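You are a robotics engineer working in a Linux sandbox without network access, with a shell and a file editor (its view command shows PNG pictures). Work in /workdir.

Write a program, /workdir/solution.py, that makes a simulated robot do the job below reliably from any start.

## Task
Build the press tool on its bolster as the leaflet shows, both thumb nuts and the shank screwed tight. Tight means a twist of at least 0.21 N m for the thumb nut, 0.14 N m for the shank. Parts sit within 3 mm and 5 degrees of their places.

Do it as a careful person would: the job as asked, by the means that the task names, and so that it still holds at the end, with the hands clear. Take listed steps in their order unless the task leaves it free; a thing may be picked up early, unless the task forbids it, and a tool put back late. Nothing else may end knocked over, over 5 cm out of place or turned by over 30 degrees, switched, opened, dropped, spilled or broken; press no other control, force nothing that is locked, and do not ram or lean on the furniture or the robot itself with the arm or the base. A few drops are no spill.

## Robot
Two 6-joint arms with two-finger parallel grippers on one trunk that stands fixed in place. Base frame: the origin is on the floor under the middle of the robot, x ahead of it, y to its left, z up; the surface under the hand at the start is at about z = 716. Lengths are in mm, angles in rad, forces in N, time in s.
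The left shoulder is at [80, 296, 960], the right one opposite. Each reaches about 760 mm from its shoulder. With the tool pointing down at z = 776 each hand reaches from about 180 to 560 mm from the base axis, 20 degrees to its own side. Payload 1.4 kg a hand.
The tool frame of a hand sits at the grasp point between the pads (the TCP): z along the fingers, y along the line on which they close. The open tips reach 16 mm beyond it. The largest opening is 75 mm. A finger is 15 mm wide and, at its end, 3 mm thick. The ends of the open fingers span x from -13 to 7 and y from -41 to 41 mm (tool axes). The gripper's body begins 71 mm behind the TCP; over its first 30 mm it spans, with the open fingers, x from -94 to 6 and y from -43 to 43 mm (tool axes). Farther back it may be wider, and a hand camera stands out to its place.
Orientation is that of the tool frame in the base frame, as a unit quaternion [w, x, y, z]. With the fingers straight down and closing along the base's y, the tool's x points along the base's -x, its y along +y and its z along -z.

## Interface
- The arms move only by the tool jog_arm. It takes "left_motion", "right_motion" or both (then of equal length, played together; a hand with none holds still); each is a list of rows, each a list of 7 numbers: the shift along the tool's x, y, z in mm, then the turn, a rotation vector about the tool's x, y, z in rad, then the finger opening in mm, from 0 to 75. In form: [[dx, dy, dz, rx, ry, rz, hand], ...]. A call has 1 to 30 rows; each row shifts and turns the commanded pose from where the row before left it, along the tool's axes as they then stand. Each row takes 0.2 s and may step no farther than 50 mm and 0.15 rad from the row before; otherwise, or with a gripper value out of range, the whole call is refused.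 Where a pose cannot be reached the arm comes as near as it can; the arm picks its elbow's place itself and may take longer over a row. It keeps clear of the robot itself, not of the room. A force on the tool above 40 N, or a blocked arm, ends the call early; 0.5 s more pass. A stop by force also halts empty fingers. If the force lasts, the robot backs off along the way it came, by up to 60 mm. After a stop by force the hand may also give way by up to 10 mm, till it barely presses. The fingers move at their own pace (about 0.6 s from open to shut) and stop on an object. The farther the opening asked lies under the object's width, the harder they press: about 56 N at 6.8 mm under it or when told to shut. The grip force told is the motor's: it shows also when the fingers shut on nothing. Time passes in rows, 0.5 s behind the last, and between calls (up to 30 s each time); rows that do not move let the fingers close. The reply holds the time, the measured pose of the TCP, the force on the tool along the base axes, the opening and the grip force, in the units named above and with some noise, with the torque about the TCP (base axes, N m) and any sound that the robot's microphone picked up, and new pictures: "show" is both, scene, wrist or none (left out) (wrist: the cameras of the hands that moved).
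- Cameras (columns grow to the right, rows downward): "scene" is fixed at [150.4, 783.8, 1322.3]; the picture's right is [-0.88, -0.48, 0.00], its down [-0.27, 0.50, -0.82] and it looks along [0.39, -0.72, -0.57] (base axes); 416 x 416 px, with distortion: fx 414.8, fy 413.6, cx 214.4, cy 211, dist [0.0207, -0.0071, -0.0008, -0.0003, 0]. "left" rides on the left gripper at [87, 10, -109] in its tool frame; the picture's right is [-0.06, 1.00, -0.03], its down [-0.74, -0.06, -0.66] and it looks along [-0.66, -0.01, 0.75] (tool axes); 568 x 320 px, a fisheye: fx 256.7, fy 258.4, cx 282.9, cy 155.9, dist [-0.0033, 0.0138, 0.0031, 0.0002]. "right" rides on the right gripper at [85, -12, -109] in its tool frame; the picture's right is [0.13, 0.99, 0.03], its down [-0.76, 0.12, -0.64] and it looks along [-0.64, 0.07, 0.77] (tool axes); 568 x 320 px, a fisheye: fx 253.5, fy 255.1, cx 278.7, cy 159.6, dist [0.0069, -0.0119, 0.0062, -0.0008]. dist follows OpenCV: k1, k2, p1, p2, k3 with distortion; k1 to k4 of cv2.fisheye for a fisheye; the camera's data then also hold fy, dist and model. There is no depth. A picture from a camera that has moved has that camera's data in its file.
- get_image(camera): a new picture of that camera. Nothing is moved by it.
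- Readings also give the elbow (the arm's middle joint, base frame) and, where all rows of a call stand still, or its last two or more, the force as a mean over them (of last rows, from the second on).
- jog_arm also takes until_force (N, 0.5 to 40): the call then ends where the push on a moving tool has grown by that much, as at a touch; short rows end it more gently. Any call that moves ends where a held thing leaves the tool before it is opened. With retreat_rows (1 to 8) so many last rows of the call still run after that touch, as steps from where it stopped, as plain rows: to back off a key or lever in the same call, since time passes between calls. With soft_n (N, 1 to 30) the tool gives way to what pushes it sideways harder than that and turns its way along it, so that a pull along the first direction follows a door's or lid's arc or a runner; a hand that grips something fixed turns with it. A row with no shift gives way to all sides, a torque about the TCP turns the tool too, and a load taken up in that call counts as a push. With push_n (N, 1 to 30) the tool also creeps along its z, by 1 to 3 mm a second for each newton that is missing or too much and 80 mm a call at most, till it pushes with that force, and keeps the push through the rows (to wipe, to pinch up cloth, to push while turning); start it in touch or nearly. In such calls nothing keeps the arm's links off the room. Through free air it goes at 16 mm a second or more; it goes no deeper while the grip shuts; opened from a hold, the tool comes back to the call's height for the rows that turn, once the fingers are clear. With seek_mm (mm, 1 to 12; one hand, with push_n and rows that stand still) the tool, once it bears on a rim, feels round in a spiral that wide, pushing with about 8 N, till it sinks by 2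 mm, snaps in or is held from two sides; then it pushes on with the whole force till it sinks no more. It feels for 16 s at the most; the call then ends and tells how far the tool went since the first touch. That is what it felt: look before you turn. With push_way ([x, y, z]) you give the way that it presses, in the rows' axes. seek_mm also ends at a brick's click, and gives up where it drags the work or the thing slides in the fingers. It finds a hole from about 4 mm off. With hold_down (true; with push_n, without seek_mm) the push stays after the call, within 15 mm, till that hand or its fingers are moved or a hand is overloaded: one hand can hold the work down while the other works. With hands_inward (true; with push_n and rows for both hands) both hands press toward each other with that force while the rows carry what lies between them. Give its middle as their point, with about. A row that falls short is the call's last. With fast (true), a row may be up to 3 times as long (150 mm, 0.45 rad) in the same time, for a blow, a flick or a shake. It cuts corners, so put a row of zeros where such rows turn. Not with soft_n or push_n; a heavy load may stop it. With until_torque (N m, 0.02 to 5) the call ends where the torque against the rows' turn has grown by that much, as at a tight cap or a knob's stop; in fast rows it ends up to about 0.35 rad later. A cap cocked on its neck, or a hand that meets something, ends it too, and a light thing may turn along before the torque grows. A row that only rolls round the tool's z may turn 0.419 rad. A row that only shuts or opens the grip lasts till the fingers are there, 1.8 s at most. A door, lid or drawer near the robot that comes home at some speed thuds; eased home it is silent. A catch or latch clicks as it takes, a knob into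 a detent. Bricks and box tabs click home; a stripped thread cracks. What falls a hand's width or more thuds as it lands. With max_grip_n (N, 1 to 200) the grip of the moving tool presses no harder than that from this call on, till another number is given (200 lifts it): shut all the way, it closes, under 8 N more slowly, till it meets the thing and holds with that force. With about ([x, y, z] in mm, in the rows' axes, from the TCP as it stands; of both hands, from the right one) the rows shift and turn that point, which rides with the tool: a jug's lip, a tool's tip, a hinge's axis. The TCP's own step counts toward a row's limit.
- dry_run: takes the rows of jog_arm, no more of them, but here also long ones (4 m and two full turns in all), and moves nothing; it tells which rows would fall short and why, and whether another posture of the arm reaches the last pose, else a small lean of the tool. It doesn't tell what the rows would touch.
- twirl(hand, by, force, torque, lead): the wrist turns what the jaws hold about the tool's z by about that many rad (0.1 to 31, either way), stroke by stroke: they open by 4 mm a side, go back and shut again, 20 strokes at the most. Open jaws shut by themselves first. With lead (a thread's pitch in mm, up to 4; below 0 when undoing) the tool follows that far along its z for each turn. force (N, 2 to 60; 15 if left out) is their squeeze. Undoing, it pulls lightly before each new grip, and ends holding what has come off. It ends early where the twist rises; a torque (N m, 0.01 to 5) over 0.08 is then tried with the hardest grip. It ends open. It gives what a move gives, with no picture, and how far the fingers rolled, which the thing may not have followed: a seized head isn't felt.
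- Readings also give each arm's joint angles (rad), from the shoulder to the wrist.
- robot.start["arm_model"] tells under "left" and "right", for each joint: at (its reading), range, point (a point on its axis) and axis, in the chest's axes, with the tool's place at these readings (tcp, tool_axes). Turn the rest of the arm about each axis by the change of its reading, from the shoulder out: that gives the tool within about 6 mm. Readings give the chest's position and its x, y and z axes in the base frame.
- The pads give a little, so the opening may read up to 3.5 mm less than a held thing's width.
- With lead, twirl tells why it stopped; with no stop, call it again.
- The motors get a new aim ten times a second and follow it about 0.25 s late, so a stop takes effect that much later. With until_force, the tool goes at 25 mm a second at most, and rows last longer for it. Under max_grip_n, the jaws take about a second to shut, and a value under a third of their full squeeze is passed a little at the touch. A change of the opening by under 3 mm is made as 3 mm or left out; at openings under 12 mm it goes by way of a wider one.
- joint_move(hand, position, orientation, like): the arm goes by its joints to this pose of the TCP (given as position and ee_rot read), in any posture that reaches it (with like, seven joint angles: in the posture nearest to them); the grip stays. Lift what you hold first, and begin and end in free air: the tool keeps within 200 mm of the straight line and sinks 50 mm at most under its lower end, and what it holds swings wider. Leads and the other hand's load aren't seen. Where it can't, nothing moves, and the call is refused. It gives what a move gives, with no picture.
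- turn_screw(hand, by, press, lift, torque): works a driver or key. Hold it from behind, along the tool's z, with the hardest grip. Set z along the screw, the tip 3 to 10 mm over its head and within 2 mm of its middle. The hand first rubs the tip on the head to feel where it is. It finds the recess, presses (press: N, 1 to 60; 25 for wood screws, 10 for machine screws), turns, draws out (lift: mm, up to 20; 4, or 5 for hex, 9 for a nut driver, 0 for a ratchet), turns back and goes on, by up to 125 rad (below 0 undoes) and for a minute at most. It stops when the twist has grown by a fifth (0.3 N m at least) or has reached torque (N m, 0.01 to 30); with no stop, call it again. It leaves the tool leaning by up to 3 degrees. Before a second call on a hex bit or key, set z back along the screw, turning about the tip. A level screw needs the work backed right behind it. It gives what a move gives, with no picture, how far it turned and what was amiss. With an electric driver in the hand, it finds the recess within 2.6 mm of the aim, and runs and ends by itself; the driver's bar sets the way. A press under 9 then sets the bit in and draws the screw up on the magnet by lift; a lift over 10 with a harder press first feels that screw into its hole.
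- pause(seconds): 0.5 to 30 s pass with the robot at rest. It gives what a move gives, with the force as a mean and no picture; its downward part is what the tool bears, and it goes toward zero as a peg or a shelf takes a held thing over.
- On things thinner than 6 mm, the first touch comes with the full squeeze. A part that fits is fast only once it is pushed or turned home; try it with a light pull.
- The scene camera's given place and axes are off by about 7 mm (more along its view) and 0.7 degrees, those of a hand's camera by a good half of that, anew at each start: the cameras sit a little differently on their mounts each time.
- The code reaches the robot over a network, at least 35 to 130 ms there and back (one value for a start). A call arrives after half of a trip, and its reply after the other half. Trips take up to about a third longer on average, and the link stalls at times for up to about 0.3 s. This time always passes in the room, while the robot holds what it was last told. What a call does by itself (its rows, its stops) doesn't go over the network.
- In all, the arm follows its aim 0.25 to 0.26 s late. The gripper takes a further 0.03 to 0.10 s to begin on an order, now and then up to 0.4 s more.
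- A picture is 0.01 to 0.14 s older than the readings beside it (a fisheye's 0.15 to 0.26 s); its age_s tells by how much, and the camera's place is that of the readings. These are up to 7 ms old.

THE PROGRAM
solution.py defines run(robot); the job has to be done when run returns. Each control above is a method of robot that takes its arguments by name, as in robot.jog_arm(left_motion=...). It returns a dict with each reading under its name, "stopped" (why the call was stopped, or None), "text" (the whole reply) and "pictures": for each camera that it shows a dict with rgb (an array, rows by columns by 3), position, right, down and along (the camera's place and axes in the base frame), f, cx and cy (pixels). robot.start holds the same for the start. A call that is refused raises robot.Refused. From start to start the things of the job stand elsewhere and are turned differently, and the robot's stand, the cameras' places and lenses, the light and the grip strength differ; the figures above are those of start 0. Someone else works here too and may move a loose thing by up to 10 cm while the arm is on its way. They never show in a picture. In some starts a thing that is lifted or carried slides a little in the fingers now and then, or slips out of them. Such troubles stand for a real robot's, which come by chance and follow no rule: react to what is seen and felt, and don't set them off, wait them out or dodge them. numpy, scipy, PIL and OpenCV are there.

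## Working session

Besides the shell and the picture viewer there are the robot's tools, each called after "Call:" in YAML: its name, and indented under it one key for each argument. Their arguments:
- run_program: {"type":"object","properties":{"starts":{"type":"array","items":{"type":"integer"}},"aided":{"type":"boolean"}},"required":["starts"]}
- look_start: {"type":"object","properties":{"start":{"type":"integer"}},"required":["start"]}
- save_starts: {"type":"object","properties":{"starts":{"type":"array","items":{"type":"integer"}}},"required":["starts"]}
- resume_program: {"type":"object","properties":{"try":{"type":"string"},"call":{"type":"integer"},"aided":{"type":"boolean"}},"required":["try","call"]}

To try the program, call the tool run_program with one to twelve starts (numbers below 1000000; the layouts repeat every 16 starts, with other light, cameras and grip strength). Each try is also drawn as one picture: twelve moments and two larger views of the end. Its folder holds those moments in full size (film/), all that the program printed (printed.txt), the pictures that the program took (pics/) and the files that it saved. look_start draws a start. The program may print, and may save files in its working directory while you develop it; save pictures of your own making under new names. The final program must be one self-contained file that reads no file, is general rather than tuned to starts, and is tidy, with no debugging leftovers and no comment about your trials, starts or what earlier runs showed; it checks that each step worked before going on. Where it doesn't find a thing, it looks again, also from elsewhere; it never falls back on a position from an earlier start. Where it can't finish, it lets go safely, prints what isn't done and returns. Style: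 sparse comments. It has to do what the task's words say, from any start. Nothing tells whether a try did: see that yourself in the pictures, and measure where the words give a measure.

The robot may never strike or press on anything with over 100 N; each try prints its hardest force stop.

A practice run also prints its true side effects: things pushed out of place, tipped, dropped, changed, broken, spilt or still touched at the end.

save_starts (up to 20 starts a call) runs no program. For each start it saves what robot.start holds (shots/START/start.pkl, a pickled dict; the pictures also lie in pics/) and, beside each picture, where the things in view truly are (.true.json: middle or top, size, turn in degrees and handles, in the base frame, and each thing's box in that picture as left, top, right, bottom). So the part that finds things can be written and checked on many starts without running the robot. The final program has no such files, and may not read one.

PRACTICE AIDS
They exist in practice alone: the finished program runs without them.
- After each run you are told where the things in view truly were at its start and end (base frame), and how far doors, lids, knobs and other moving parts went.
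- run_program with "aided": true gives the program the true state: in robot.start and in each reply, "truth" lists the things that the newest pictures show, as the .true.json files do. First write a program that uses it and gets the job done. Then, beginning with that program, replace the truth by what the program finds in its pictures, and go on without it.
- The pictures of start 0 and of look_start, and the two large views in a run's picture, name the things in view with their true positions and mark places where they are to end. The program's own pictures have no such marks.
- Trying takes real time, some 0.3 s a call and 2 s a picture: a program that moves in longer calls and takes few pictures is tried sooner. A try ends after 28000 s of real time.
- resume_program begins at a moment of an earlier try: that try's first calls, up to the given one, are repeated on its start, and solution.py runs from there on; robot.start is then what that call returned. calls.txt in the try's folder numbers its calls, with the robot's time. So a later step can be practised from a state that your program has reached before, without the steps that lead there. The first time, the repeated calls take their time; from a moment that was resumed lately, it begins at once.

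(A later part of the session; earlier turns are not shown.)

```bash
cd /workdir && cat src/e_parts.py src/f_bench.py
```

```text
# ---------------------------------------------------------------- the parts

def row(*items):
    """(x, diameter, bottom, top) items, mirrored along a plate's middle line."""
    return [(side * x, 0, *rest) for x, *rest in items for side in ((1, -1) if x else (1,))]


# Sizes hold for a set of size 1. The first block or round is the piece that has the colour.
Kind = namedtuple("Kind", "count colour blocks rounds bores")
DOWEL_X, PILLAR_X, PUNCH_X = 36.8, 65.8, 18.4
RACK_SLOTS = [("dowel", -75.9), ("dowel", -25.3), ("pillar", 25.3), ("pillar", 75.9)]
RACK_ROW, RACK_FLOOR = 27.0, 3.6
KINDS = {
    "bolster": Kind(1, "grey", [(178.3, 87.4, 0, 21.1)], [], row((PILLAR_X, 15.1, 3, 21.1), (DOWEL_X, 9.2, 3, 21.1))),
    "punch plate": Kind(1, "blue", [(170.3, 46.5, 0, 13.6)], row((DOWEL_X, 7.2, 13.6, 45.8)),
                        row((PILLAR_X, 22.2, 0, 13.6), (PUNCH_X, 7, 0, 13.6), (0, 11, 0, 13.6))),
    "die plate": Kind(1, "grey", [(100.7, 46.6, 0, 13.7)], [],
                      row((DOWEL_X, 9.2, 0, 13.7), (PUNCH_X, 7, 0, 13.7), (0, 11, 0, 13.7))),
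    "stripper plate": Kind(1, "red", [(100.5, 46.4, 0, 9.4)], [],
                           row((DOWEL_X, 9.3, 0, 9.4), (PUNCH_X, 8.1, 0, 9.4), (0, 12, 0, 9.4))),
    "head plate": Kind(1, "black", [(96.6, 46.4, 0, 11.5)], [], row((DOWEL_X, 7.7, 0, 11.5), (0, 8.9, 0, 11.5))),
    "spring": Kind(2, "green", [], row((0, 25.6, 0, 42)), row((0, 17.4, 0, 42))),
    "bush": Kind(2, "gold", [], row((0, 22, 4, 23.2), (0, 28.6, 0, 4)), row((0, 15.4, 0, 23.2))),
    "spacer": Kind(2, "gold", [], row((0, 20.6, 0, 9.2)), row((0, 9.9, 0, 9.2))),
    "thumb nut": Kind(2, "grey", [], row((0, 26.2, 0, 14.8)), row((0, 7.8, 0, 14.8))),
    "thin punch": Kind(2, "black", [], row((0, 13.1, 37, 46.2), (0, 7, 0, 37)), []),
    "thick punch": Kind(1, "black", [], row((0, 16.9, 37, 46.2), (0, 11, 0, 37)), []),
    "shank": Kind(1, "grey", [], row((0, 23.4, 9, 52), (0, 8.4, 0, 9)), []),
    "dowel": Kind(2, "grey", [], row((0, 9.2, 0, 56)), []),
    "pillar": Kind(2, "grey", [], row((0, 15.1, 0, 96.4)), []),
    "rack": Kind(1, "wood", [(198, 97.2, 0, 23)], [],
                 [(x, side * RACK_ROW, bore, RACK_FLOOR, 23)
                  for side, bores in ((1, (10.6, 8.6, 12.8, 8.6)), (-1, (10.8, 10.8, 16.8, 16.8)))
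                  for (_, x), bore in zip(RACK_SLOTS, bores)]),
}


class Shape:
    """A part's form, standing on z = 0, made of blocks (length, width, bottom, top) and
    of rounds and bores (x, y, diameter, bottom, top)."""

    def __init__(self, kind, size):
        self.blocks = np.reshape(kind.blocks, (-1, 4)) * size
        self.rounds = np.reshape(kind.rounds, (-1, 5)) * size
        self.bores = np.reshape(kind.bores, (-1, 5)) * size
        self.solids, lines, skin = [], [], []
        for length, width, *levels in self.blocks:
            ends = corners((-length / 2, length / 2), (-width / 2, width / 2), levels)
            self.solids.append(Solid(ends))
            lines += [segment(a, b, 4) for a, b in itertools.combinations(ends, 2) if (a != b).sum() == 1]
            skin.append(corners(*(np.linspace(-a / 2, a / 2, int(a / 5)) for a in (length, width)), levels[1:]))
        for x, y, diameter, *levels in self.rounds:
            rim = spokes(16) * diameter / 2 + [x, y, 0]
            self.solids.append(Solid(np.vstack([rim + z * Z for z in levels])))
            skin += [rim + z * Z for z in np.linspace(*levels, int(np.ptp(levels) / 7 + 2))]
        for x, y, diameter, *levels in [*self.rounds, *self.bores]:
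            out = spokes(int(8 + diameter))
            lines += [(out * diameter / 2 + [x, y, z], cross(Z, out)) for z in levels]
        self.points, self.tangents = (np.vstack(column) for column in zip(*lines))
        self.skin = np.vstack(skin + [self.points] * len(self.blocks))
        self.height = self.points[:, 2].max()
        self.round = not len(self.blocks)
        self.width = self.rounds[0, 2] if self.round else self.blocks[0, 1]
        self.volume = (sum(length * width * (top - bottom) for length, width, bottom, top in self.blocks)
                       + sum(sign * np.pi / 4 * diameter ** 2 * (top - bottom)
                             for sign, items in ((1, self.rounds), (-1, self.bores)) for *_, diameter, bottom, top in items))

    def outline(self, eye):
        """Points on the edges that show from eye, and their directions."""
        lines = [(self.points, self.tangents)]
        for x, y, diameter, bottom, top in self.rounds:
            to_eye = eye[:2] - [x, y]
            for sign in (1, -1):
                side = spokes(1, heading(to_eye) + sign * np.arccos(min(1, diameter / 2 / norm(to_eye))))[0]
                lines.append(segment(*(side * diameter / 2 + [x, y, z] for z in (bottom, top)), 3.5))
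        points, tangents = (np.vstack(column) for column in zip(*lines))
        shown = ~np.any([solid.hides(eye, points + 0.8 * unit(eye - points), -0.05) for solid in self.solids], 0)
        return points[shown], tangents[shown]

    @cached_property
    def rests(self):
        """The poses in which it can lie on the bench: upright, on its side and upside down."""
        hull = Solid(np.vstack([solid.points for solid in self.solids]))
        sides = hull.planes[abs(hull.planes[:, 2]) < 0.5]
        side = sides[np.argmax(sides[:, :3] @ hull.centre + sides[:, 3]), :3]
        down = np.array([norm(side[:2]), 0, side[2]]) if self.round else side
        turns = np.eye(3), rot(unit(cross(down, -Z)) * np.arccos(-down[2])), rot(np.pi * X)
        return [frame([*-(R @ hull.centre)[:2], -(hull.points @ R[2]).min()], R) for R in turns]


class Part:
    def __init__(self, name, shape, T):
        self.name, self.shape, self.colour = name, shape, KINDS[name].colour
        self.put(T)

    def put(self, T):
        self.T = T
        self.solids = [solid.at(T) for solid in self.shape.solids]
        self.skin = carry(T, self.shape.skin)
        self.centre = carry(T, self.shape.height / 2 * Z)

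    def at(self, T):
        return Part(self.name, self.shape, T)

    def distance(self, points):
        return np.min([solid.distance(points) for solid in self.solids], 0)

    def gap_to(self, other):
        if norm(self.centre - other.centre) > 240:
            return np.inf
        return min(self.distance(other.skin).min(), other.distance(self.skin).min())

    def outline(self, view, others):
        points, tangents = self.shape.outline(carry(inv(self.T), view.eye))
        points, tangents = carry(self.T, points), tangents @ self.T[:3, :3].T
        seen = view.sees(points + 0.8 * unit(view.eye - points), [s for p in others if p is not self for s in p.solids])
        return points[seen], tangents[seen]

    def coloured(self, points):
        """Which of the points, seen from above, are on its coloured top; and that top's height."""
        level = self.solids[0].points[:, 2].max() - 1.5
        local = carry(inv(self.T), points * [1, 1, 0] + level * Z)
        on_top = self.shape.solids[0].distance(local) < 0
        for x, y, diameter, *_ in self.shape.bores:
            on_top &= norm(local[..., :2] - [x, y]) > diameter / 2
        return on_top, level


def move_all(parts, motion):
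    for part in parts:
        part.put(motion @ part.T)


def joint_outline(parts, view, others):
    return [np.vstack(column) for column in zip(*(part.outline(view, {*parts, *others}) for part in parts))]


def best_shift(parts, views, others, radius, step=2.0):
    """The level shift within radius at which parts agree best with the pictures, and how well."""
    steps = np.arange(-int(radius / step), int(radius / step) + 1) * step
    shifts, total, count = corners(steps, steps, [0]), np.zeros(len(steps) ** 2), 10
    for view in views:
        points, tangents = joint_outline(parts, view, others)
        if len(points):
            total, count = total + view.agreement(points, tangents, shifts), count + len(points)
    return total.max() / count, shifts[total.argmax()]


def fit_pose(parts, views, others, spread, axes=None, reaches=(3, 2, 1.5, 1.5)):
    """Moves parts as one onto the pictures' edges; spread is for shifts, turns (along axes) and size.

    Returns the correction, its covariance and the share of the outline that fits.
    """
    axes = frame(parts[0].T[:3, 3]) if axes is None else axes
    poses = [part.T for part in parts]

    def motion(x):
        return axes @ frame(x[:3], rot(x[3:6])) @ inv(axes)

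    def outlines(x):
        for part, T in zip(parts, poses):
            part.put(motion(x) @ T)
        for view in views:
            points, tangents = joint_outline(parts, view, others)
            local = carry(inv(motion(x) @ axes), points)
            model = partial(lambda local, y: carry(motion(y) @ axes, local * (1 + y[6])), local)
            yield view, model(x), tangents, model

    x, covariance, share = fit_outlines(outlines, np.maximum(np.append(spread, 0)[:7], 1e-5), reaches)
    for part, T in zip(parts, poses):
        part.put(motion(x) @ T)
    return x, covariance, share


# ---------------------------------------------------------------- what is on the bench

CELL = 3.0
CELLS = np.dstack(np.meshgrid(np.arange(90, 870, CELL), np.arange(-690, 690, CELL), [0], indexing="ij"))
ON_BENCH = [2, 2, 0, 0, 0, 0.06]
LEAFLET_LEAN = 0.44


def poll(shots, colour, points):
    """The share of the pictures that show a colour at each point."""
    votes, voices = 0.0, 0.03
    for shot in shots:
        pixels, rays = shot.pixels(points), shot.eye - points
        weight = shot.sample(pixels, shot.open_pixels) * (norm(rays) < 620) * abs(rays[..., 2]) * 250 ** 2 / norm(rays) ** 3
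        votes, voices = votes + weight * shot.shows(colour, pixels), voices + weight
    return (votes / voices).astype(np.float32)


def likeness(part, shots, yaws):
    """For each yaw and cell, how far the colours suggest that the part lies there."""
    steps = np.arange(-int(norm(part.skin[:, :2]).max() / CELL) - 5, 0) * CELL
    steps = np.concatenate([steps, [0], -steps[::-1]])
    around = corners(steps, steps, [0]).reshape(len(steps), -1, 3)
    votes = poll(shots, part.colour, CELLS + part.coloured(around)[1] * Z)
    shadow = Solid(np.vstack([part.solids[0].points * [1, 1, 0] + z * Z for z in (-1, 1)]))
    maps = []
    for yaw in yaws:
        inner, outer = part.coloured(around @ rot(yaw * Z))[0], abs(shadow.distance(around @ rot(yaw * Z)) - 11) < 4
        maps.append(cv2.filter2D(votes, -1, inner / max(inner.sum(), 1) - outer / outer.sum()))
    return np.array(maps)


def peaks(heights, count, least):
    rows, cols = np.nonzero((heights == cv2.dilate(heights, np.ones((9, 9)))) & (heights > least))
    return sorted(zip(rows, cols), key=lambda cell: -heights[cell])[:count]


def nearest_views(shots, point, count=6):
    framing = [shot for shot in shots if shot.sees(point + 15 * spokes(4)).any() and norm(shot.eye - point) < 620]
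    return sorted(framing, key=lambda shot: norm(shot.eye - point))[:count]


class Bench:
    """The knots, the leaflet and the parts, as far as they are known."""

    def __init__(self, shots):
        self.marks = calibrate(shots)
        self.parts, self.built = [], []
        self.resize(1.0)
        self.leaflet = self.find_leaflet(shots)
        top = ndimage.binary_fill_holes(ndimage.binary_closing(poll(shots, "wood", CELLS) > 0.5, np.ones((35, 35))))
        self.margin = ndimage.distance_transform_edt(top) * CELL
        plates = [part for name in list(KINDS)[:5] for _, part in self.candidates(name, shots, [0])[:1]]
        fits = [fit_pose([part], nearest_views(shots, part.centre, 8), [], ON_BENCH + [0.04], reaches=(4, 3, 2, 1.5, 1.5))
                for part in plates]
        self.resize(1 + np.median([x[6] for x, _, share in fits if share > 0.7] or [0]))

    def resize(self, size):
        self.size = size
        self.shapes = {name: Shape(kind, size) for name, kind in KINDS.items()}

    def new(self, name, T):
        return Part(name, self.shapes[name], T)

    def named(self, name):
        return [part for part in self.parts if part.name == name]

    def missing(self):
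        return [name for name, kind in KINDS.items() if len(self.named(name)) < kind.count]

    def find_leaflet(self, shots):
        """A wedge behind the straight edge where bench wood meets leaning paper."""
        paper, wood = poll(shots, "grey", CELLS), poll(shots, "wood", CELLS)
        shape = Shape(Kind(1, "grey", [(40, 330, 0, 2)], [], []), 1.0).solids[0]
        steps = np.arange(-60, 61) * CELL
        around = corners(steps, steps, [1]).reshape(len(steps), -1, 3)
        best = -1.0, None
        for yaw in np.arange(-0.6, 0.6, 0.025):
            behind, before = (shape.distance(around @ rot(yaw * Z) + d * X) < 0 for d in (-20, 20))
            merit = (cv2.filter2D(paper - wood, -1, behind / behind.sum(), borderType=cv2.BORDER_CONSTANT)
                     + cv2.filter2D(wood, -1, before / before.sum(), borderType=cv2.BORDER_CONSTANT)) - CELLS[..., 0] / 2000
            if merit.max() > best[0]:
                best = merit.max(), frame(CELLS.reshape(-1, 3)[merit.argmax()], rot(yaw * Z))
        face = best[1] @ frame(R=rot(LEAFLET_LEAN * Y))
        across = np.arange(-360, 361, CELL)
        strip = carry(face, corners([0], across, range(6, 40, 3))).reshape(len(across), -1, 3)
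        gain = np.cumsum((poll(shots, "grey", strip) - poll(shots, "wood", strip) * 0.7 - 0.1).mean(1))
        ends = across[gain[across < -165].argmin()] - 8, across[across > 165][gain[across > 165].argmax()] + 8
        return Solid(np.vstack([carry(face, corners([-3], ends, (0, 340))), carry(best[1], corners([190], ends, [0]))]))

    def evidence(self, part, views):
        """How surely pictures show the part where it is thought to be; None if it is out of sight."""
        others = [p for p in self.parts if p is not part]
        grid = corners(*(np.linspace(a.min(), a.max(), 12)[1:-1] for a in part.solids[0].points.T[:2]), [0])
        on_top, level = part.coloured(grid)
        spots, votes = grid[on_top] + level * Z, []
        for view in views:
            seen = view.sees(spots, [solid for p in others for solid in p.solids])
            if seen.sum() > 0.4 * len(seen):
                votes.append(view.shows(part.colour, view.pixels(spots[seen])[None]).mean())
        return best_shift([part], views, others, 0)[0] * min(1.0, 0.3 + np.mean(votes)) if votes else None

    def settle(self, parts, views, radius, turns=(0,)):
        """Moves parts as one to where they show best, within radius and by one of the turns."""
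        others = [p for p in self.parts if p not in parts]
        motions = [nudged(np.eye(4), turn=turn * Z, about=parts[0].centre) for turn in turns]
        tried = [best_shift([p.at(motion @ p.T) for p in parts], views, others, radius) for motion in motions]
        k = np.argmax([merit for merit, _ in tried])
        move_all(parts, frame(tried[k][1]) @ motions[k])
        return fit_pose(parts, views, others, ON_BENCH)[2]

    def candidates(self, name, shots, rests):
        """(evidence, part) for the places where such a part may lie, the likeliest first."""
        shape, found = self.shapes[name], []
        for rest in (shape.rests[k] for k in rests):
            on_end = abs(rest[2, 2]) > 0.9
            yaws = [0.0] if shape.round and on_end else np.arange(0, np.pi * (2 - on_end), 0.2 if shape.round else 0.06)
            turns = [0] if len(yaws) == 1 else [-0.03, 0, 0.03] if on_end else np.add.outer([0, np.pi], [-0.1, 0, 0.1]).ravel()
            maps = likeness(self.new(name, rest), shots, yaws)
            for cell in peaks(maps.max(0) * (self.margin > 0), 2 * KINDS[name].count + 3, 0.25):
                part = self.new(name, frame(CELLS[cell], rot(yaws[maps[:, cell[0], cell[1]].argmax()] * Z)) @ rest)
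                views = nearest_views(shots, part.centre)
                if views and self.vacant(part):
                    self.settle([part], views, 6, turns)
                    found.append((self.evidence(part, views) or 0.0, part))
        return sorted(found, key=lambda entry: -entry[0])

    def vacant(self, part):
        return self.leaflet.distance(part.centre) > 0 and all(part.gap_to(other) > -2 for other in self.parts)

    def find_rack(self, shots):
        """The rack shows by the bright tops of the pins that stand in it."""
        slots = [(name, np.array([x, -RACK_ROW, RACK_FLOOR]) * self.size) for name, x in RACK_SLOTS]
        tops = {name: cv2.dilate(likeness(self.new(name, frame(p * Z)), shots, [0.0])[0], np.ones((3, 3)))
                for name, p in slots[1:3]}
        yaws = np.arange(0, 2 * np.pi, 0.04)
        maps = np.array([sum(np.roll(tops[name].clip(0, 0.6), -(rot(yaw * Z) @ p / CELL).round().astype(int)[:2], (0, 1))
                             for name, p in slots) for yaw in yaws])
        for cell in peaks(maps.max(0) * (self.margin > 20), 4, 0.5):
            T = frame(CELLS[cell], rot(yaws[maps[:, cell[0], cell[1]].argmax()] * Z))
            parts = [self.new("rack", T)] + [self.new(name, T @ frame(p)) for name, p in slots]
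            if self.settle(parts, nearest_views(shots, T[:3, 3] + 40 * Z, 8), 6, (-0.04, 0, 0.04)) > 0.55:
                self.parts += parts
                return

    def find(self, shots, any_face=False):
        """Adds the missing parts that the shots show."""
        if "rack" in self.missing():
            self.find_rack(shots)
        for large in (True, False):
            found = [entry for name in self.missing() if name != "rack" and self.shapes[name].round != large
                     for entry in self.candidates(name, shots, range(3) if any_face else [int(name == "shank")])]
            for evidence, part in sorted(found, key=lambda entry: -entry[0]):
                ok = evidence > 0.15 and part.name in self.missing() and self.vacant(part)
                note("cand", part.name, round(evidence, 2), part.centre.round(), ok, self.vacant(part))
                if ok:
                    self.parts.append(part)
```

```bash
cd /workdir && cat src/g_arm.py src/h_plan.py
```

```text
# ---------------------------------------------------------------- moving an arm

STIFFNESS = np.array([80, 80, 80, 10, 10, 10]) * 1e3  # N mm / rad
ROW_SHIFT, ROW_TURN = 40.0, 0.13
APPROACH = np.array([1, 1, 1, -1, 1, 1])  # the way in which each joint comes to rest
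RUN_UP = 0.013
SCATTER = np.array([1.2, 2.5, 4.5, 2.2, 1.5, 2.0]) * 1e-3

# A joint's lead by: friction, friction under weight, weight, load, and local errors forward and back.
LEAD_MEAN = np.array([[5, 8.5, 7.5, 13, 12.5, 13], [1.7] * 6, [0, -0.6, -0.5, -3, -3, 0], [1] * 6, [0] * 6, [0] * 6]).T
LEAD_SPREAD = np.array([[2.5] * 6, [0.3] * 6, [0.3, 0.3, 0.4, 3, 3, 1], [0.3] * 6, *[[1, 3, 3, 2, 1.5, 1.5]] * 2]).T


def tool_axes(yaw, tilt=0.0, side=0.0):
    """Fingers down with the camera opposite yaw; tilt leans the fingertips toward yaw."""
    return rot(yaw * Z) @ rot(-tilt * Y) @ rot(side * X) @ np.diag([-1.0, 1, -1])


class Arm(ArmModel):
    """Drives an arm by its joints, commanding each ahead of its goal by its friction and load."""

    def __init__(self, robot, side):
        super().__init__(side, robot.start)
        self.robot, self.sign = robot, 1 if side == "left" else -1
        self.command, self.synced = self.zero.copy(), True
        self.way = np.zeros(6)
        self.habit, self.habit_cov = LEAD_MEAN.copy(), LEAD_SPREAD[..., None] ** 2 * np.eye(6)
        self.held, self.grasp, self.load = None, np.eye(4), 0.0
        self.read(robot.start)
        self.opening = min(self.gap, 75)

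    def read(self, reply):
        q = np.array(reply[self.side + "_joint angles"])[JOINTS]
        self.told = {"position": reply[self.side + "_position"], "orientation": reply[self.side + "_ee_rot"]}
        told = frame(self.told["position"] - BENCH_HEIGHT * Z, quat_matrix(self.told["orientation"]))
        T, J, _ = self.chain(q)
        scale = np.array([10, 10, 10, 1e3, 1e3, 1e3])
        J = J * scale[:, None]
        self.q = q + np.linalg.solve(J.T @ J + 1e6 * np.eye(6), J.T @ (offset(T, told) * scale))
        self.gap = reply[self.side + "_finger_gap"]

    @property
    def pose(self):
        return self.true_pose(self.q, self.command - self.q)

    def rates(self):
        """How the held part, or else the tool, moves with each joint."""
        T, J, _ = self.chain(self.q)
        return np.vstack([J[:3] + cross(J[3:].T, T[:3, :3] @ self.grasp[:3, 3]).T, J[3:]])

    def rows_to(self, command):
        step = offset(self.chain(self.command)[0], self.chain(command)[0])
        for count in itertools.count(2 + int(max(norm(step[:3]) / ROW_SHIFT, norm(step[3:]) / ROW_TURN))):
            poses = [self.chain(q)[0] for q in np.linspace(self.command, command, count)]
            steps = np.array([[*D[:3, 3], *rotvec(D)] for D in (inv(a) @ b for a, b in zip(poses, poses[1:]))])
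            if norm(steps[:, :3]).max() < 49 and norm(steps[:, 3:]).max() < 0.148:
                self.command = command
                return steps.tolist()

    def send(self, commands, rest=0, **options):
        low = np.maximum(self.limits[0] + 0.01, [-9, -9, STRAIGHT_ELBOW + 0.12, -9, -9, -9])
        steps = [step for command in commands for step in self.rows_to(command.clip(low, self.limits[1] - 0.01))]
        rows = [step + [float(self.opening)] for step in steps + [[0.0] * 6] * rest]
        for k in range(0, len(rows), 30):
            reply = self.robot.jog_arm(**{self.side + "_motion": rows[k:k + 30]}, **options)
            self.read(reply)
            if reply["stopped"]:
                self.command, self.synced = self.q.copy(), False
                raise Trouble(f"the {self.side} arm was stopped: {reply['stopped']}")

    def sync(self):
        """Makes the robot's commanded pose known again after a stop. Needs free air."""
        if not self.synced:
            command = self.q
            try:
                self.read(self.robot.joint_move(hand=self.side, **self.told))
                self.command, self.synced = command, True
            except self.robot.Refused:
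                pass

    def lead_terms(self, q, way):
        weight, load = self.weight(q), 1e3 * self.load * self.chain(q)[1][2] / STIFFNESS
        return 1e-3 * np.array([way, way * abs(weight), weight, load, (1 + way) / 2, (1 - way) / 2]).T

    def lead(self, q, way):
        """How far ahead to command joints that go this way (-1 to 1)."""
        return (self.habit * self.lead_terms(q, way)).sum(1)

    def learn(self, joints, goal):
        """Kalman update of the leads from how far the joints came to rest from their goal."""
        terms = self.lead_terms(goal, APPROACH) * joints[:, None]
        spread = np.einsum("jab,jb->ja", self.habit_cov, terms)
        gain = spread / ((spread * terms).sum(1) + SCATTER ** 2)[:, None]
        self.habit += gain * (goal - self.q).clip(-5 * SCATTER, 5 * SCATTER)[:, None]
        self.habit_cov -= gain[:, :, None] * spread[:, None]
        self.habit_cov[:, 4:, 4:] += 0.03 * LEAD_SPREAD[:, 4:, None] ** 2 * np.eye(2)

    def follow(self, path, rest=0):
        commands = []
        for a, b in zip([self.q, *path], path):
            self.way = np.clip(self.way + (b - a) / 0.002, -1, 1)
            commands.append(b + self.lead(b, self.way))
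        if norm(path[-1] - self.q) > 0.3:
            self.habit[:, 4:] = self.habit_cov[:, 4:] = self.habit_cov[:, :, 4:] = 0
            self.habit_cov[:, 4:, 4:] = LEAD_SPREAD[:, 4:, None] ** 2 * np.eye(2)
        self.send(commands, rest)

    def line(self, A, B, step):
        """Joint angles along the straight way from pose A to pose B."""
        move = offset(A, B)
        shares = np.linspace(0, 1, int(max(norm(move[:3]), 150 * norm(move[3:])) / step) + 2)[1:]
        return [self.solve(nudged(A, t * move[:3], t * move[3:])) for t in shares]

    def ease(self):
        self.send([self.q + self.lead(self.q, 0 * self.way)])

    def trim(self, need):
        """Turns some joints by small angles, each with a run-up so that it slides to its goal."""
        moving, goal = need != 0, self.q + need
        idle = self.way * [0.5, 0.2, 0, 0.3, 0.4, 0.4]
        back = APPROACH * np.minimum(APPROACH * need - RUN_UP, 0) * moving
        start = self.q + back
        commands = [start + self.lead(start, np.where(back, -APPROACH, idle))] * 2 * int(back.any())
        lead = self.lead(goal, np.where(moving, APPROACH, idle))
        commands += [0.3 * start + 0.7 * goal + lead] + [goal + lead] * 3
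        self.way = np.where(moving, APPROACH, self.way)
        self.send(commands + [goal + self.lead(goal, self.way * [0.5, 0.2, 0, 0.3, 0.4, 0.4])])
        self.learn(moving, goal)
        note("    trim", (need * 1e3).round(), "left", ((goal - self.q) * 1e3).round())

    def reach(self, T, within, above=0.0, tries=6, turn=0.015):
        """Brings the tool to T, judged at the held part's foot; with above, to where a dip ends at T."""
        for attempt in range(tries + 1):
            rates, weigh = self.rates(), np.diag(1 / np.array([*within, 0.018, 0.018, turn]))
            miss = offset(self.pose @ self.grasp, T @ self.grasp) + above * rates[:, 1] / rates[2, 1]
            if above:
                weigh[:2, 2] = -weigh[:2, :2] @ rates[:2, 1] / rates[2, 1]
            miss, rates = weigh @ miss, weigh @ rates
            note("    reach", attempt, miss[:3] * within, miss[3:], norm(miss))
            if norm(miss) < 1.25 or attempt == tries:
                return norm(miss)
            choices = []
            for joints in np.array(list(itertools.product((0, 1), repeat=6)))[1:]:
                need = np.linalg.solve((rates * joints).T @ (rates * joints) + 50 * np.eye(6), (rates * joints).T @ miss)
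                choices.append((norm(miss - rates @ need) ** 2 + ((rates * joints * SCATTER) ** 2).sum(), need * joints))
            self.trim(min(choices, key=lambda choice: choice[0])[1].clip(-0.12, 0.12))

    def dip(self, depth, force):
        """Lowers the tool by the shoulder alone, whose path friction cannot bend, and then presses."""
        rates, held = self.rates(), self.command.copy()
        shoulder = np.eye(6)[1]
        held[1] = (self.q + self.lead(self.q, APPROACH))[1]
        commands = [held - shoulder * d / rates[2, 1] for d in np.linspace(2, depth + 2, 2 + int(depth / 4))]
        self.send(commands + [commands[-1] - share * force * rates[2] / STIFFNESS for share in (0, 0.6, 1)])

    def grip(self, opening, force=200):
        self.opening = min(opening, 75)
        self.send([], 1 if force == 200 else 4, max_grip_n=force)

    def picture(self):
        return self.robot.get_image(camera=self.side)["pictures"][self.side]

    def shoot(self):
        return Shot(self.picture(), self, self.q, self.command - self.q, self.gap)


# ---------------------------------------------------------------- planning

PAD = np.array([-1.5, 0, TIP - 7])
TRUNK = Solid(corners((-200, 125), (-380, 380), (-100, 400)))
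PARKING = np.array([200, 500, 230])
PITCHES = np.radians(np.arange(-174, 181, 6))
GRASP_AXES = np.array([[tool_axes(turn, pitch) for turn in np.arange(24) * np.pi / 12] for pitch in PITCHES])
FLIP = rot(np.pi * Y)


def clearance(bench, arm, T, gap, part=None, pose=None):
    """How far the hand at T stays from the parts, the leaflet, the trunk and the other hand.

    The fingers may go down to the bench and onto the given part, which is taken to be at pose.
    """
    near = [p.skin for p in bench.parts if p is not part and norm(p.centre - T[:3, 3]) < 330]
    points = carry(inv(T), np.vstack(near + [-1e3 * Z]))
    own = points[:0] if part is None else carry(inv(T) @ pose, part.shape.skin)
    room = np.inf
    for k, solid in enumerate(arm.hand(gap) + arm.camera):
        spare = 0 if k in (0, 3) else 3
        close = points if k in (0, 1, 3, 4) else np.vstack([points, own])
        close = close[norm(close - solid.centre) < solid.radius + 30]
        outer = carry(T, solid.points)
        room = min(room, solid.distance(close).min(initial=30) - spare, outer[:, 2].min() - spare if spare else 30,
                   bench.leaflet.distance(outer).min() - 3, TRUNK.distance(outer).min(),
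                   norm(outer[:, :2] - PARKING[:2] * [1, -arm.sign]).min() - 150)
    return room


def raised(arm, q, height):
    """Joint angles with the tool lifted to a height, and drawn in if it has to be."""
    T = arm.true_pose(q)
    inward = unit((arm.base - T[:3, 3]) * [1, 1, 0])
    for back in range(0, 150, 5):
        up = q + arm.postures(nudged(T, max(0, height - T[2, 3]) * Z + back * inward)) - arm.postures(T)
        if up[2] > min(q[2], 0.6) - 0.01:
            break
    return up.clip(arm.limits[0] + 0.04, arm.limits[1] - 0.04)


def route(bench, arm, goal):
    """The lowest free way to the goal's joint angles: up, across and down."""
    levels = arm.pose[2, 3], arm.true_pose(goal)[2, 3]
    best = -np.inf, None
    for level in max(levels) + np.array([0, 20, 40, 60, 85, 110, 150, 190]):
        ends, room = (raised(arm, arm.q, level), raised(arm, goal, level)), np.inf
        for q in np.linspace(*ends, int(abs((ends[1] - ends[0]) * [30, 20, 20, 12, 12, 8]).max()) + 2):
            T = arm.true_pose(q)
            room = min(room, carry(T, TIP * Z)[2],
                       clearance(bench, arm, T, max(arm.gap, arm.opening), arm.held, T @ arm.grasp))
            if arm.held:
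                held = arm.held.at(T @ arm.grasp)
                room = min(room, held.skin[:, 2].min(), bench.leaflet.distance(held.skin).min(),
                           *(held.gap_to(p) for p in bench.parts if p is not arm.held))
            if room < best[0]:
                break
        else:
            best = room, level
        if room > 16:
            break
    note("  route", best[1] - max(levels), best[0])
    if best[0] < 3:
        raise Trouble("there is no free way")
    up, down = ([raised(arm, q, z) for z in np.linspace(low, best[1], int((best[1] - low) / 25 + 1.9))]
                for q, low in zip((arm.q, goal), levels))
    return up[1:] + up[1:][-1:] + down[1:][-1:] + down[::-1]


class Seat:
    """A pose for a part, on the bench or on a body of other parts.

    mouths are the heights above it at which the part has to find an opening;
    from the height slack it slides home by itself; force is the most that it is pushed with.
    """

    def __init__(self, pose, body=(), mouths=(), slack=0.0, force=4.0, cost=0.0):
        self.pose, self.body, self.mouths, self.slack, self.force, self.cost = pose, body, mouths, slack, force, cost

    @property
    def T(self):
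        return self.body[0].T @ self.pose if self.body else self.pose


def grasps(shape, T):
    """Tool poses for a part at T, by the hand's pitch against the part and its turn about the part's axis."""
    bottom, top = shape.rounds[0, 3:] if shape.round else shape.blocks[0, 2:]
    axes = GRASP_AXES if shape.round and abs(T[2, 2]) > 0.8 else GRASP_AXES[:, ::12]
    tips = np.einsum("ptij,kj->ptki", axes, np.array(FINGER[0][:4]) - PAD)
    end = np.where(np.cos(PITCHES) > -0.01, 1, -1)[:, None]
    depth = np.minimum(min(0.42 * (top - bottom), 30), top - bottom - 1.5 + (end[..., None] * tips[..., 2]).min(-1))
    spots = carry(T, (np.where(end > 0, top, bottom) - end * depth)[..., None] * Z)
    spots[..., 2] = np.maximum(spots[..., 2], 1.3 - (tips @ T[2, :3]).min(-1))
    poses = np.tile(np.eye(4), (*axes.shape[:2], 1, 1))
    poses[..., :3, :3] = T[:3, :3] @ axes
    poses[..., :3, 3] = spots - poses[..., :3, :3] @ PAD
    return poses


class Station:
    """What it costs each arm to hold a part at a seat, for each pitch of the hand against the part."""

    def __init__(self, bench, arms, part, seat):
        self.bench, self.arms, self.part, self.seat = bench, arms, part, seat
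        self.poses = grasps(part.shape, seat.T)
        tilt = np.arccos(-self.poses[..., 2, 2].clip(-1, 1))
        costs = []
        for arm in arms:
            q = arm.postures(self.poses)
            lifted = arm.postures(frame(max(28, 14 + max(seat.mouths, default=0)) * Z) @ self.poses)
            leeway = np.minimum(arm.leeway(q), arm.leeway(lifted))
            cost = (0.5 * tilt + tilt ** 2 + 3 * (0.3 - leeway).clip(0) + 1.5 * (1.25 - q[..., 2]).clip(0)
                    + 0.05 * abs(q[..., 5]) + 0.5 * (-self.poses[..., 2, 0]).clip(None, 0) ** 2)
            low = (self.poses[..., 2, :3] @ np.vstack([s.points for s in arm.housing + arm.camera]).T).min(-1)
            costs.append(np.where((leeway > 0.06) & (low + self.poses[..., 2, 3] > 4), cost + seat.cost, np.inf))
        self.by_turn = np.array(costs)
        self.costs = self.by_turn.min(-1)
        self.checked = {}

    def check(self, k, pitch):
        """Settles the cost for one arm and pitch, with the room that the hand has."""
        best, choice = np.inf, None
        for turn in np.argsort(self.by_turn[k, pitch]):
            for spare, lift in itertools.product((16, 9), {0, self.seat.slack}):
                cost = self.by_turn[k, pitch, turn] + 0.3 * (spare < 16) + 0.6 * (lift > 0)
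                if cost < best:
                    up, opening = frame(lift * Z), self.part.shape.width + spare
                    room = clearance(self.bench, self.arms[k], up @ self.poses[pitch, turn], opening, self.part,
                                     up @ self.seat.T)
                    cost += 0.12 * max(0, 8 - room) if room > 1 else np.inf
                    if cost < best:
                        best, choice = cost, (inv(self.seat.T) @ self.poses[pitch, turn], opening, lift)
        self.costs[k, pitch], self.checked[k, pitch] = best, choice


Stop = namedtuple("Stop", "arm seat tool opening lift")


def cheapest_way(stations, sources, limit):
    """The first two stops on the best way from one of the first stations to the last, or None."""
    while True:
        costs = np.array([station.costs.ravel() for station in stations])
        legs = costs[:, None] + costs + 2.0
        total, before, _ = dijkstra(legs.min(-1), indices=range(sources), min_only=True, return_predecessors=True)
        if total[-1] > limit:
            return None
        way = [len(stations) - 1]
        while way[0] >= sources:
            way.insert(0, before[way[0]])
        uses = [(stations[n], divmod(legs[a, b].argmin(), len(PITCHES))) for a, b in zip(way, way[1:]) for n in (a, b)]
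        if all(use in station.checked for station, use in uses):
            note("  way", total[-1], [(s.seat.T[:3, 3].round(), u[0], round(np.degrees(PITCHES[u[1]])), round(s.costs[u], 2)) for s, u in uses])
            return [Stop(station.arms[use[0]], station.seat, *station.checked[use]) for station, use in uses[:2]]
        for station, use in uses:
            if use not in station.checked:
                station.check(*use)


def relays(bench, part):
    """Seats where a part can wait for another grip: free patches of bench, and its hole in the rack."""
    taken = (bench.margin < 45) | (bench.leaflet.distance(CELLS) < 40) | (CELLS[..., 0] < 190)
    for solid in (solid for other in bench.parts if other is not part for solid in other.solids):
        hull = cv2.convexHull(((solid.points - CELLS[0, 0]) / CELL)[:, [1, 0]].round().astype(np.int32))
        taken = cv2.fillConvexPoly(taken.astype(np.uint8), hull, 1) > 0
    free = (ndimage.distance_transform_edt(~taken) * CELL).clip(0, 45)
    shape, seats = part.shape, []
    for rest in shape.rests[:1 + (shape.round and part.T[2, 2] < 0.8)]:
        on_end = shape.round and rest[2, 2] > 0.8
        wobbly = on_end and shape.height > 3 * shape.rounds[:, 2].min()
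        for yaw in np.arange(0, 0.1 if on_end else np.pi * (1 + shape.round), np.pi / 6):
            T = frame(R=rot(yaw * Z)) @ rest
            footprint = np.zeros((71, 71), np.uint8)
            footprint[tuple((carry(T, shape.skin)[:, :2] / CELL + 35).round().astype(int).T)] = 1
            room = cv2.erode(free.astype(np.float32), footprint)
            for y in (-260, -110, 0, 110, 260):
                cell = np.unravel_index(np.argmax(room - 0.15 * norm(CELLS - [330, y, 0]) - 99 * (room < 14)), room.shape)
                if room[cell] >= 14:
                    seats.append(Seat(frame(CELLS[cell]) @ T, cost=1.5 * wobbly + 0.01 * (45 - room[cell])))
    for rack in bench.named("rack") * shape.round:
        for x, y, diameter, floor, top in rack.shape.bores:
            *_, width, _, length = shape.rounds[-1]
            depth = min(length, top - floor)
            seat = Seat(frame([x, y, top - depth]), [rack], [depth])
            if 1 < diameter - width < 3 and all(norm((p.centre - seat.T[:3, 3])[:2]) > 15 for p in bench.parts):
                seats.append(seat)
    return seats


def plan(bench, arms, part, goal):
    """Where to take the part, and where to put it next, on its way to the goal."""
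    station = partial(Station, bench, arms, part)
    poses = [part.T]
    if len(part.solids) == 1 and part.T[2, 2] < 0.8:
        poses.append(part.T @ frame(part.shape.height * Z, FLIP))
    sources = [station(Seat(T)) for T in poses]
    for k, arm in enumerate(arms):
        if arm.held is part:
            use = k, abs(wrap(PITCHES - np.arctan2(-arm.grasp[0, 2], -arm.grasp[2, 2]))).argmin()
            sources = sources[:1]
            sources[0].costs[:] = np.inf
            sources[0].costs[use], sources[0].checked[use] = 0.0, (None, 0, 0)
    last = station(goal)
    stops = (cheapest_way(sources + [last], len(sources), 6.0)
             or cheapest_way(sources + [station(seat) for seat in relays(bench, part)] + [last], len(sources), 40.0))
    if not stops:
        raise Trouble(f"no hand can bring the {part.name} to its place")
    return stops
```

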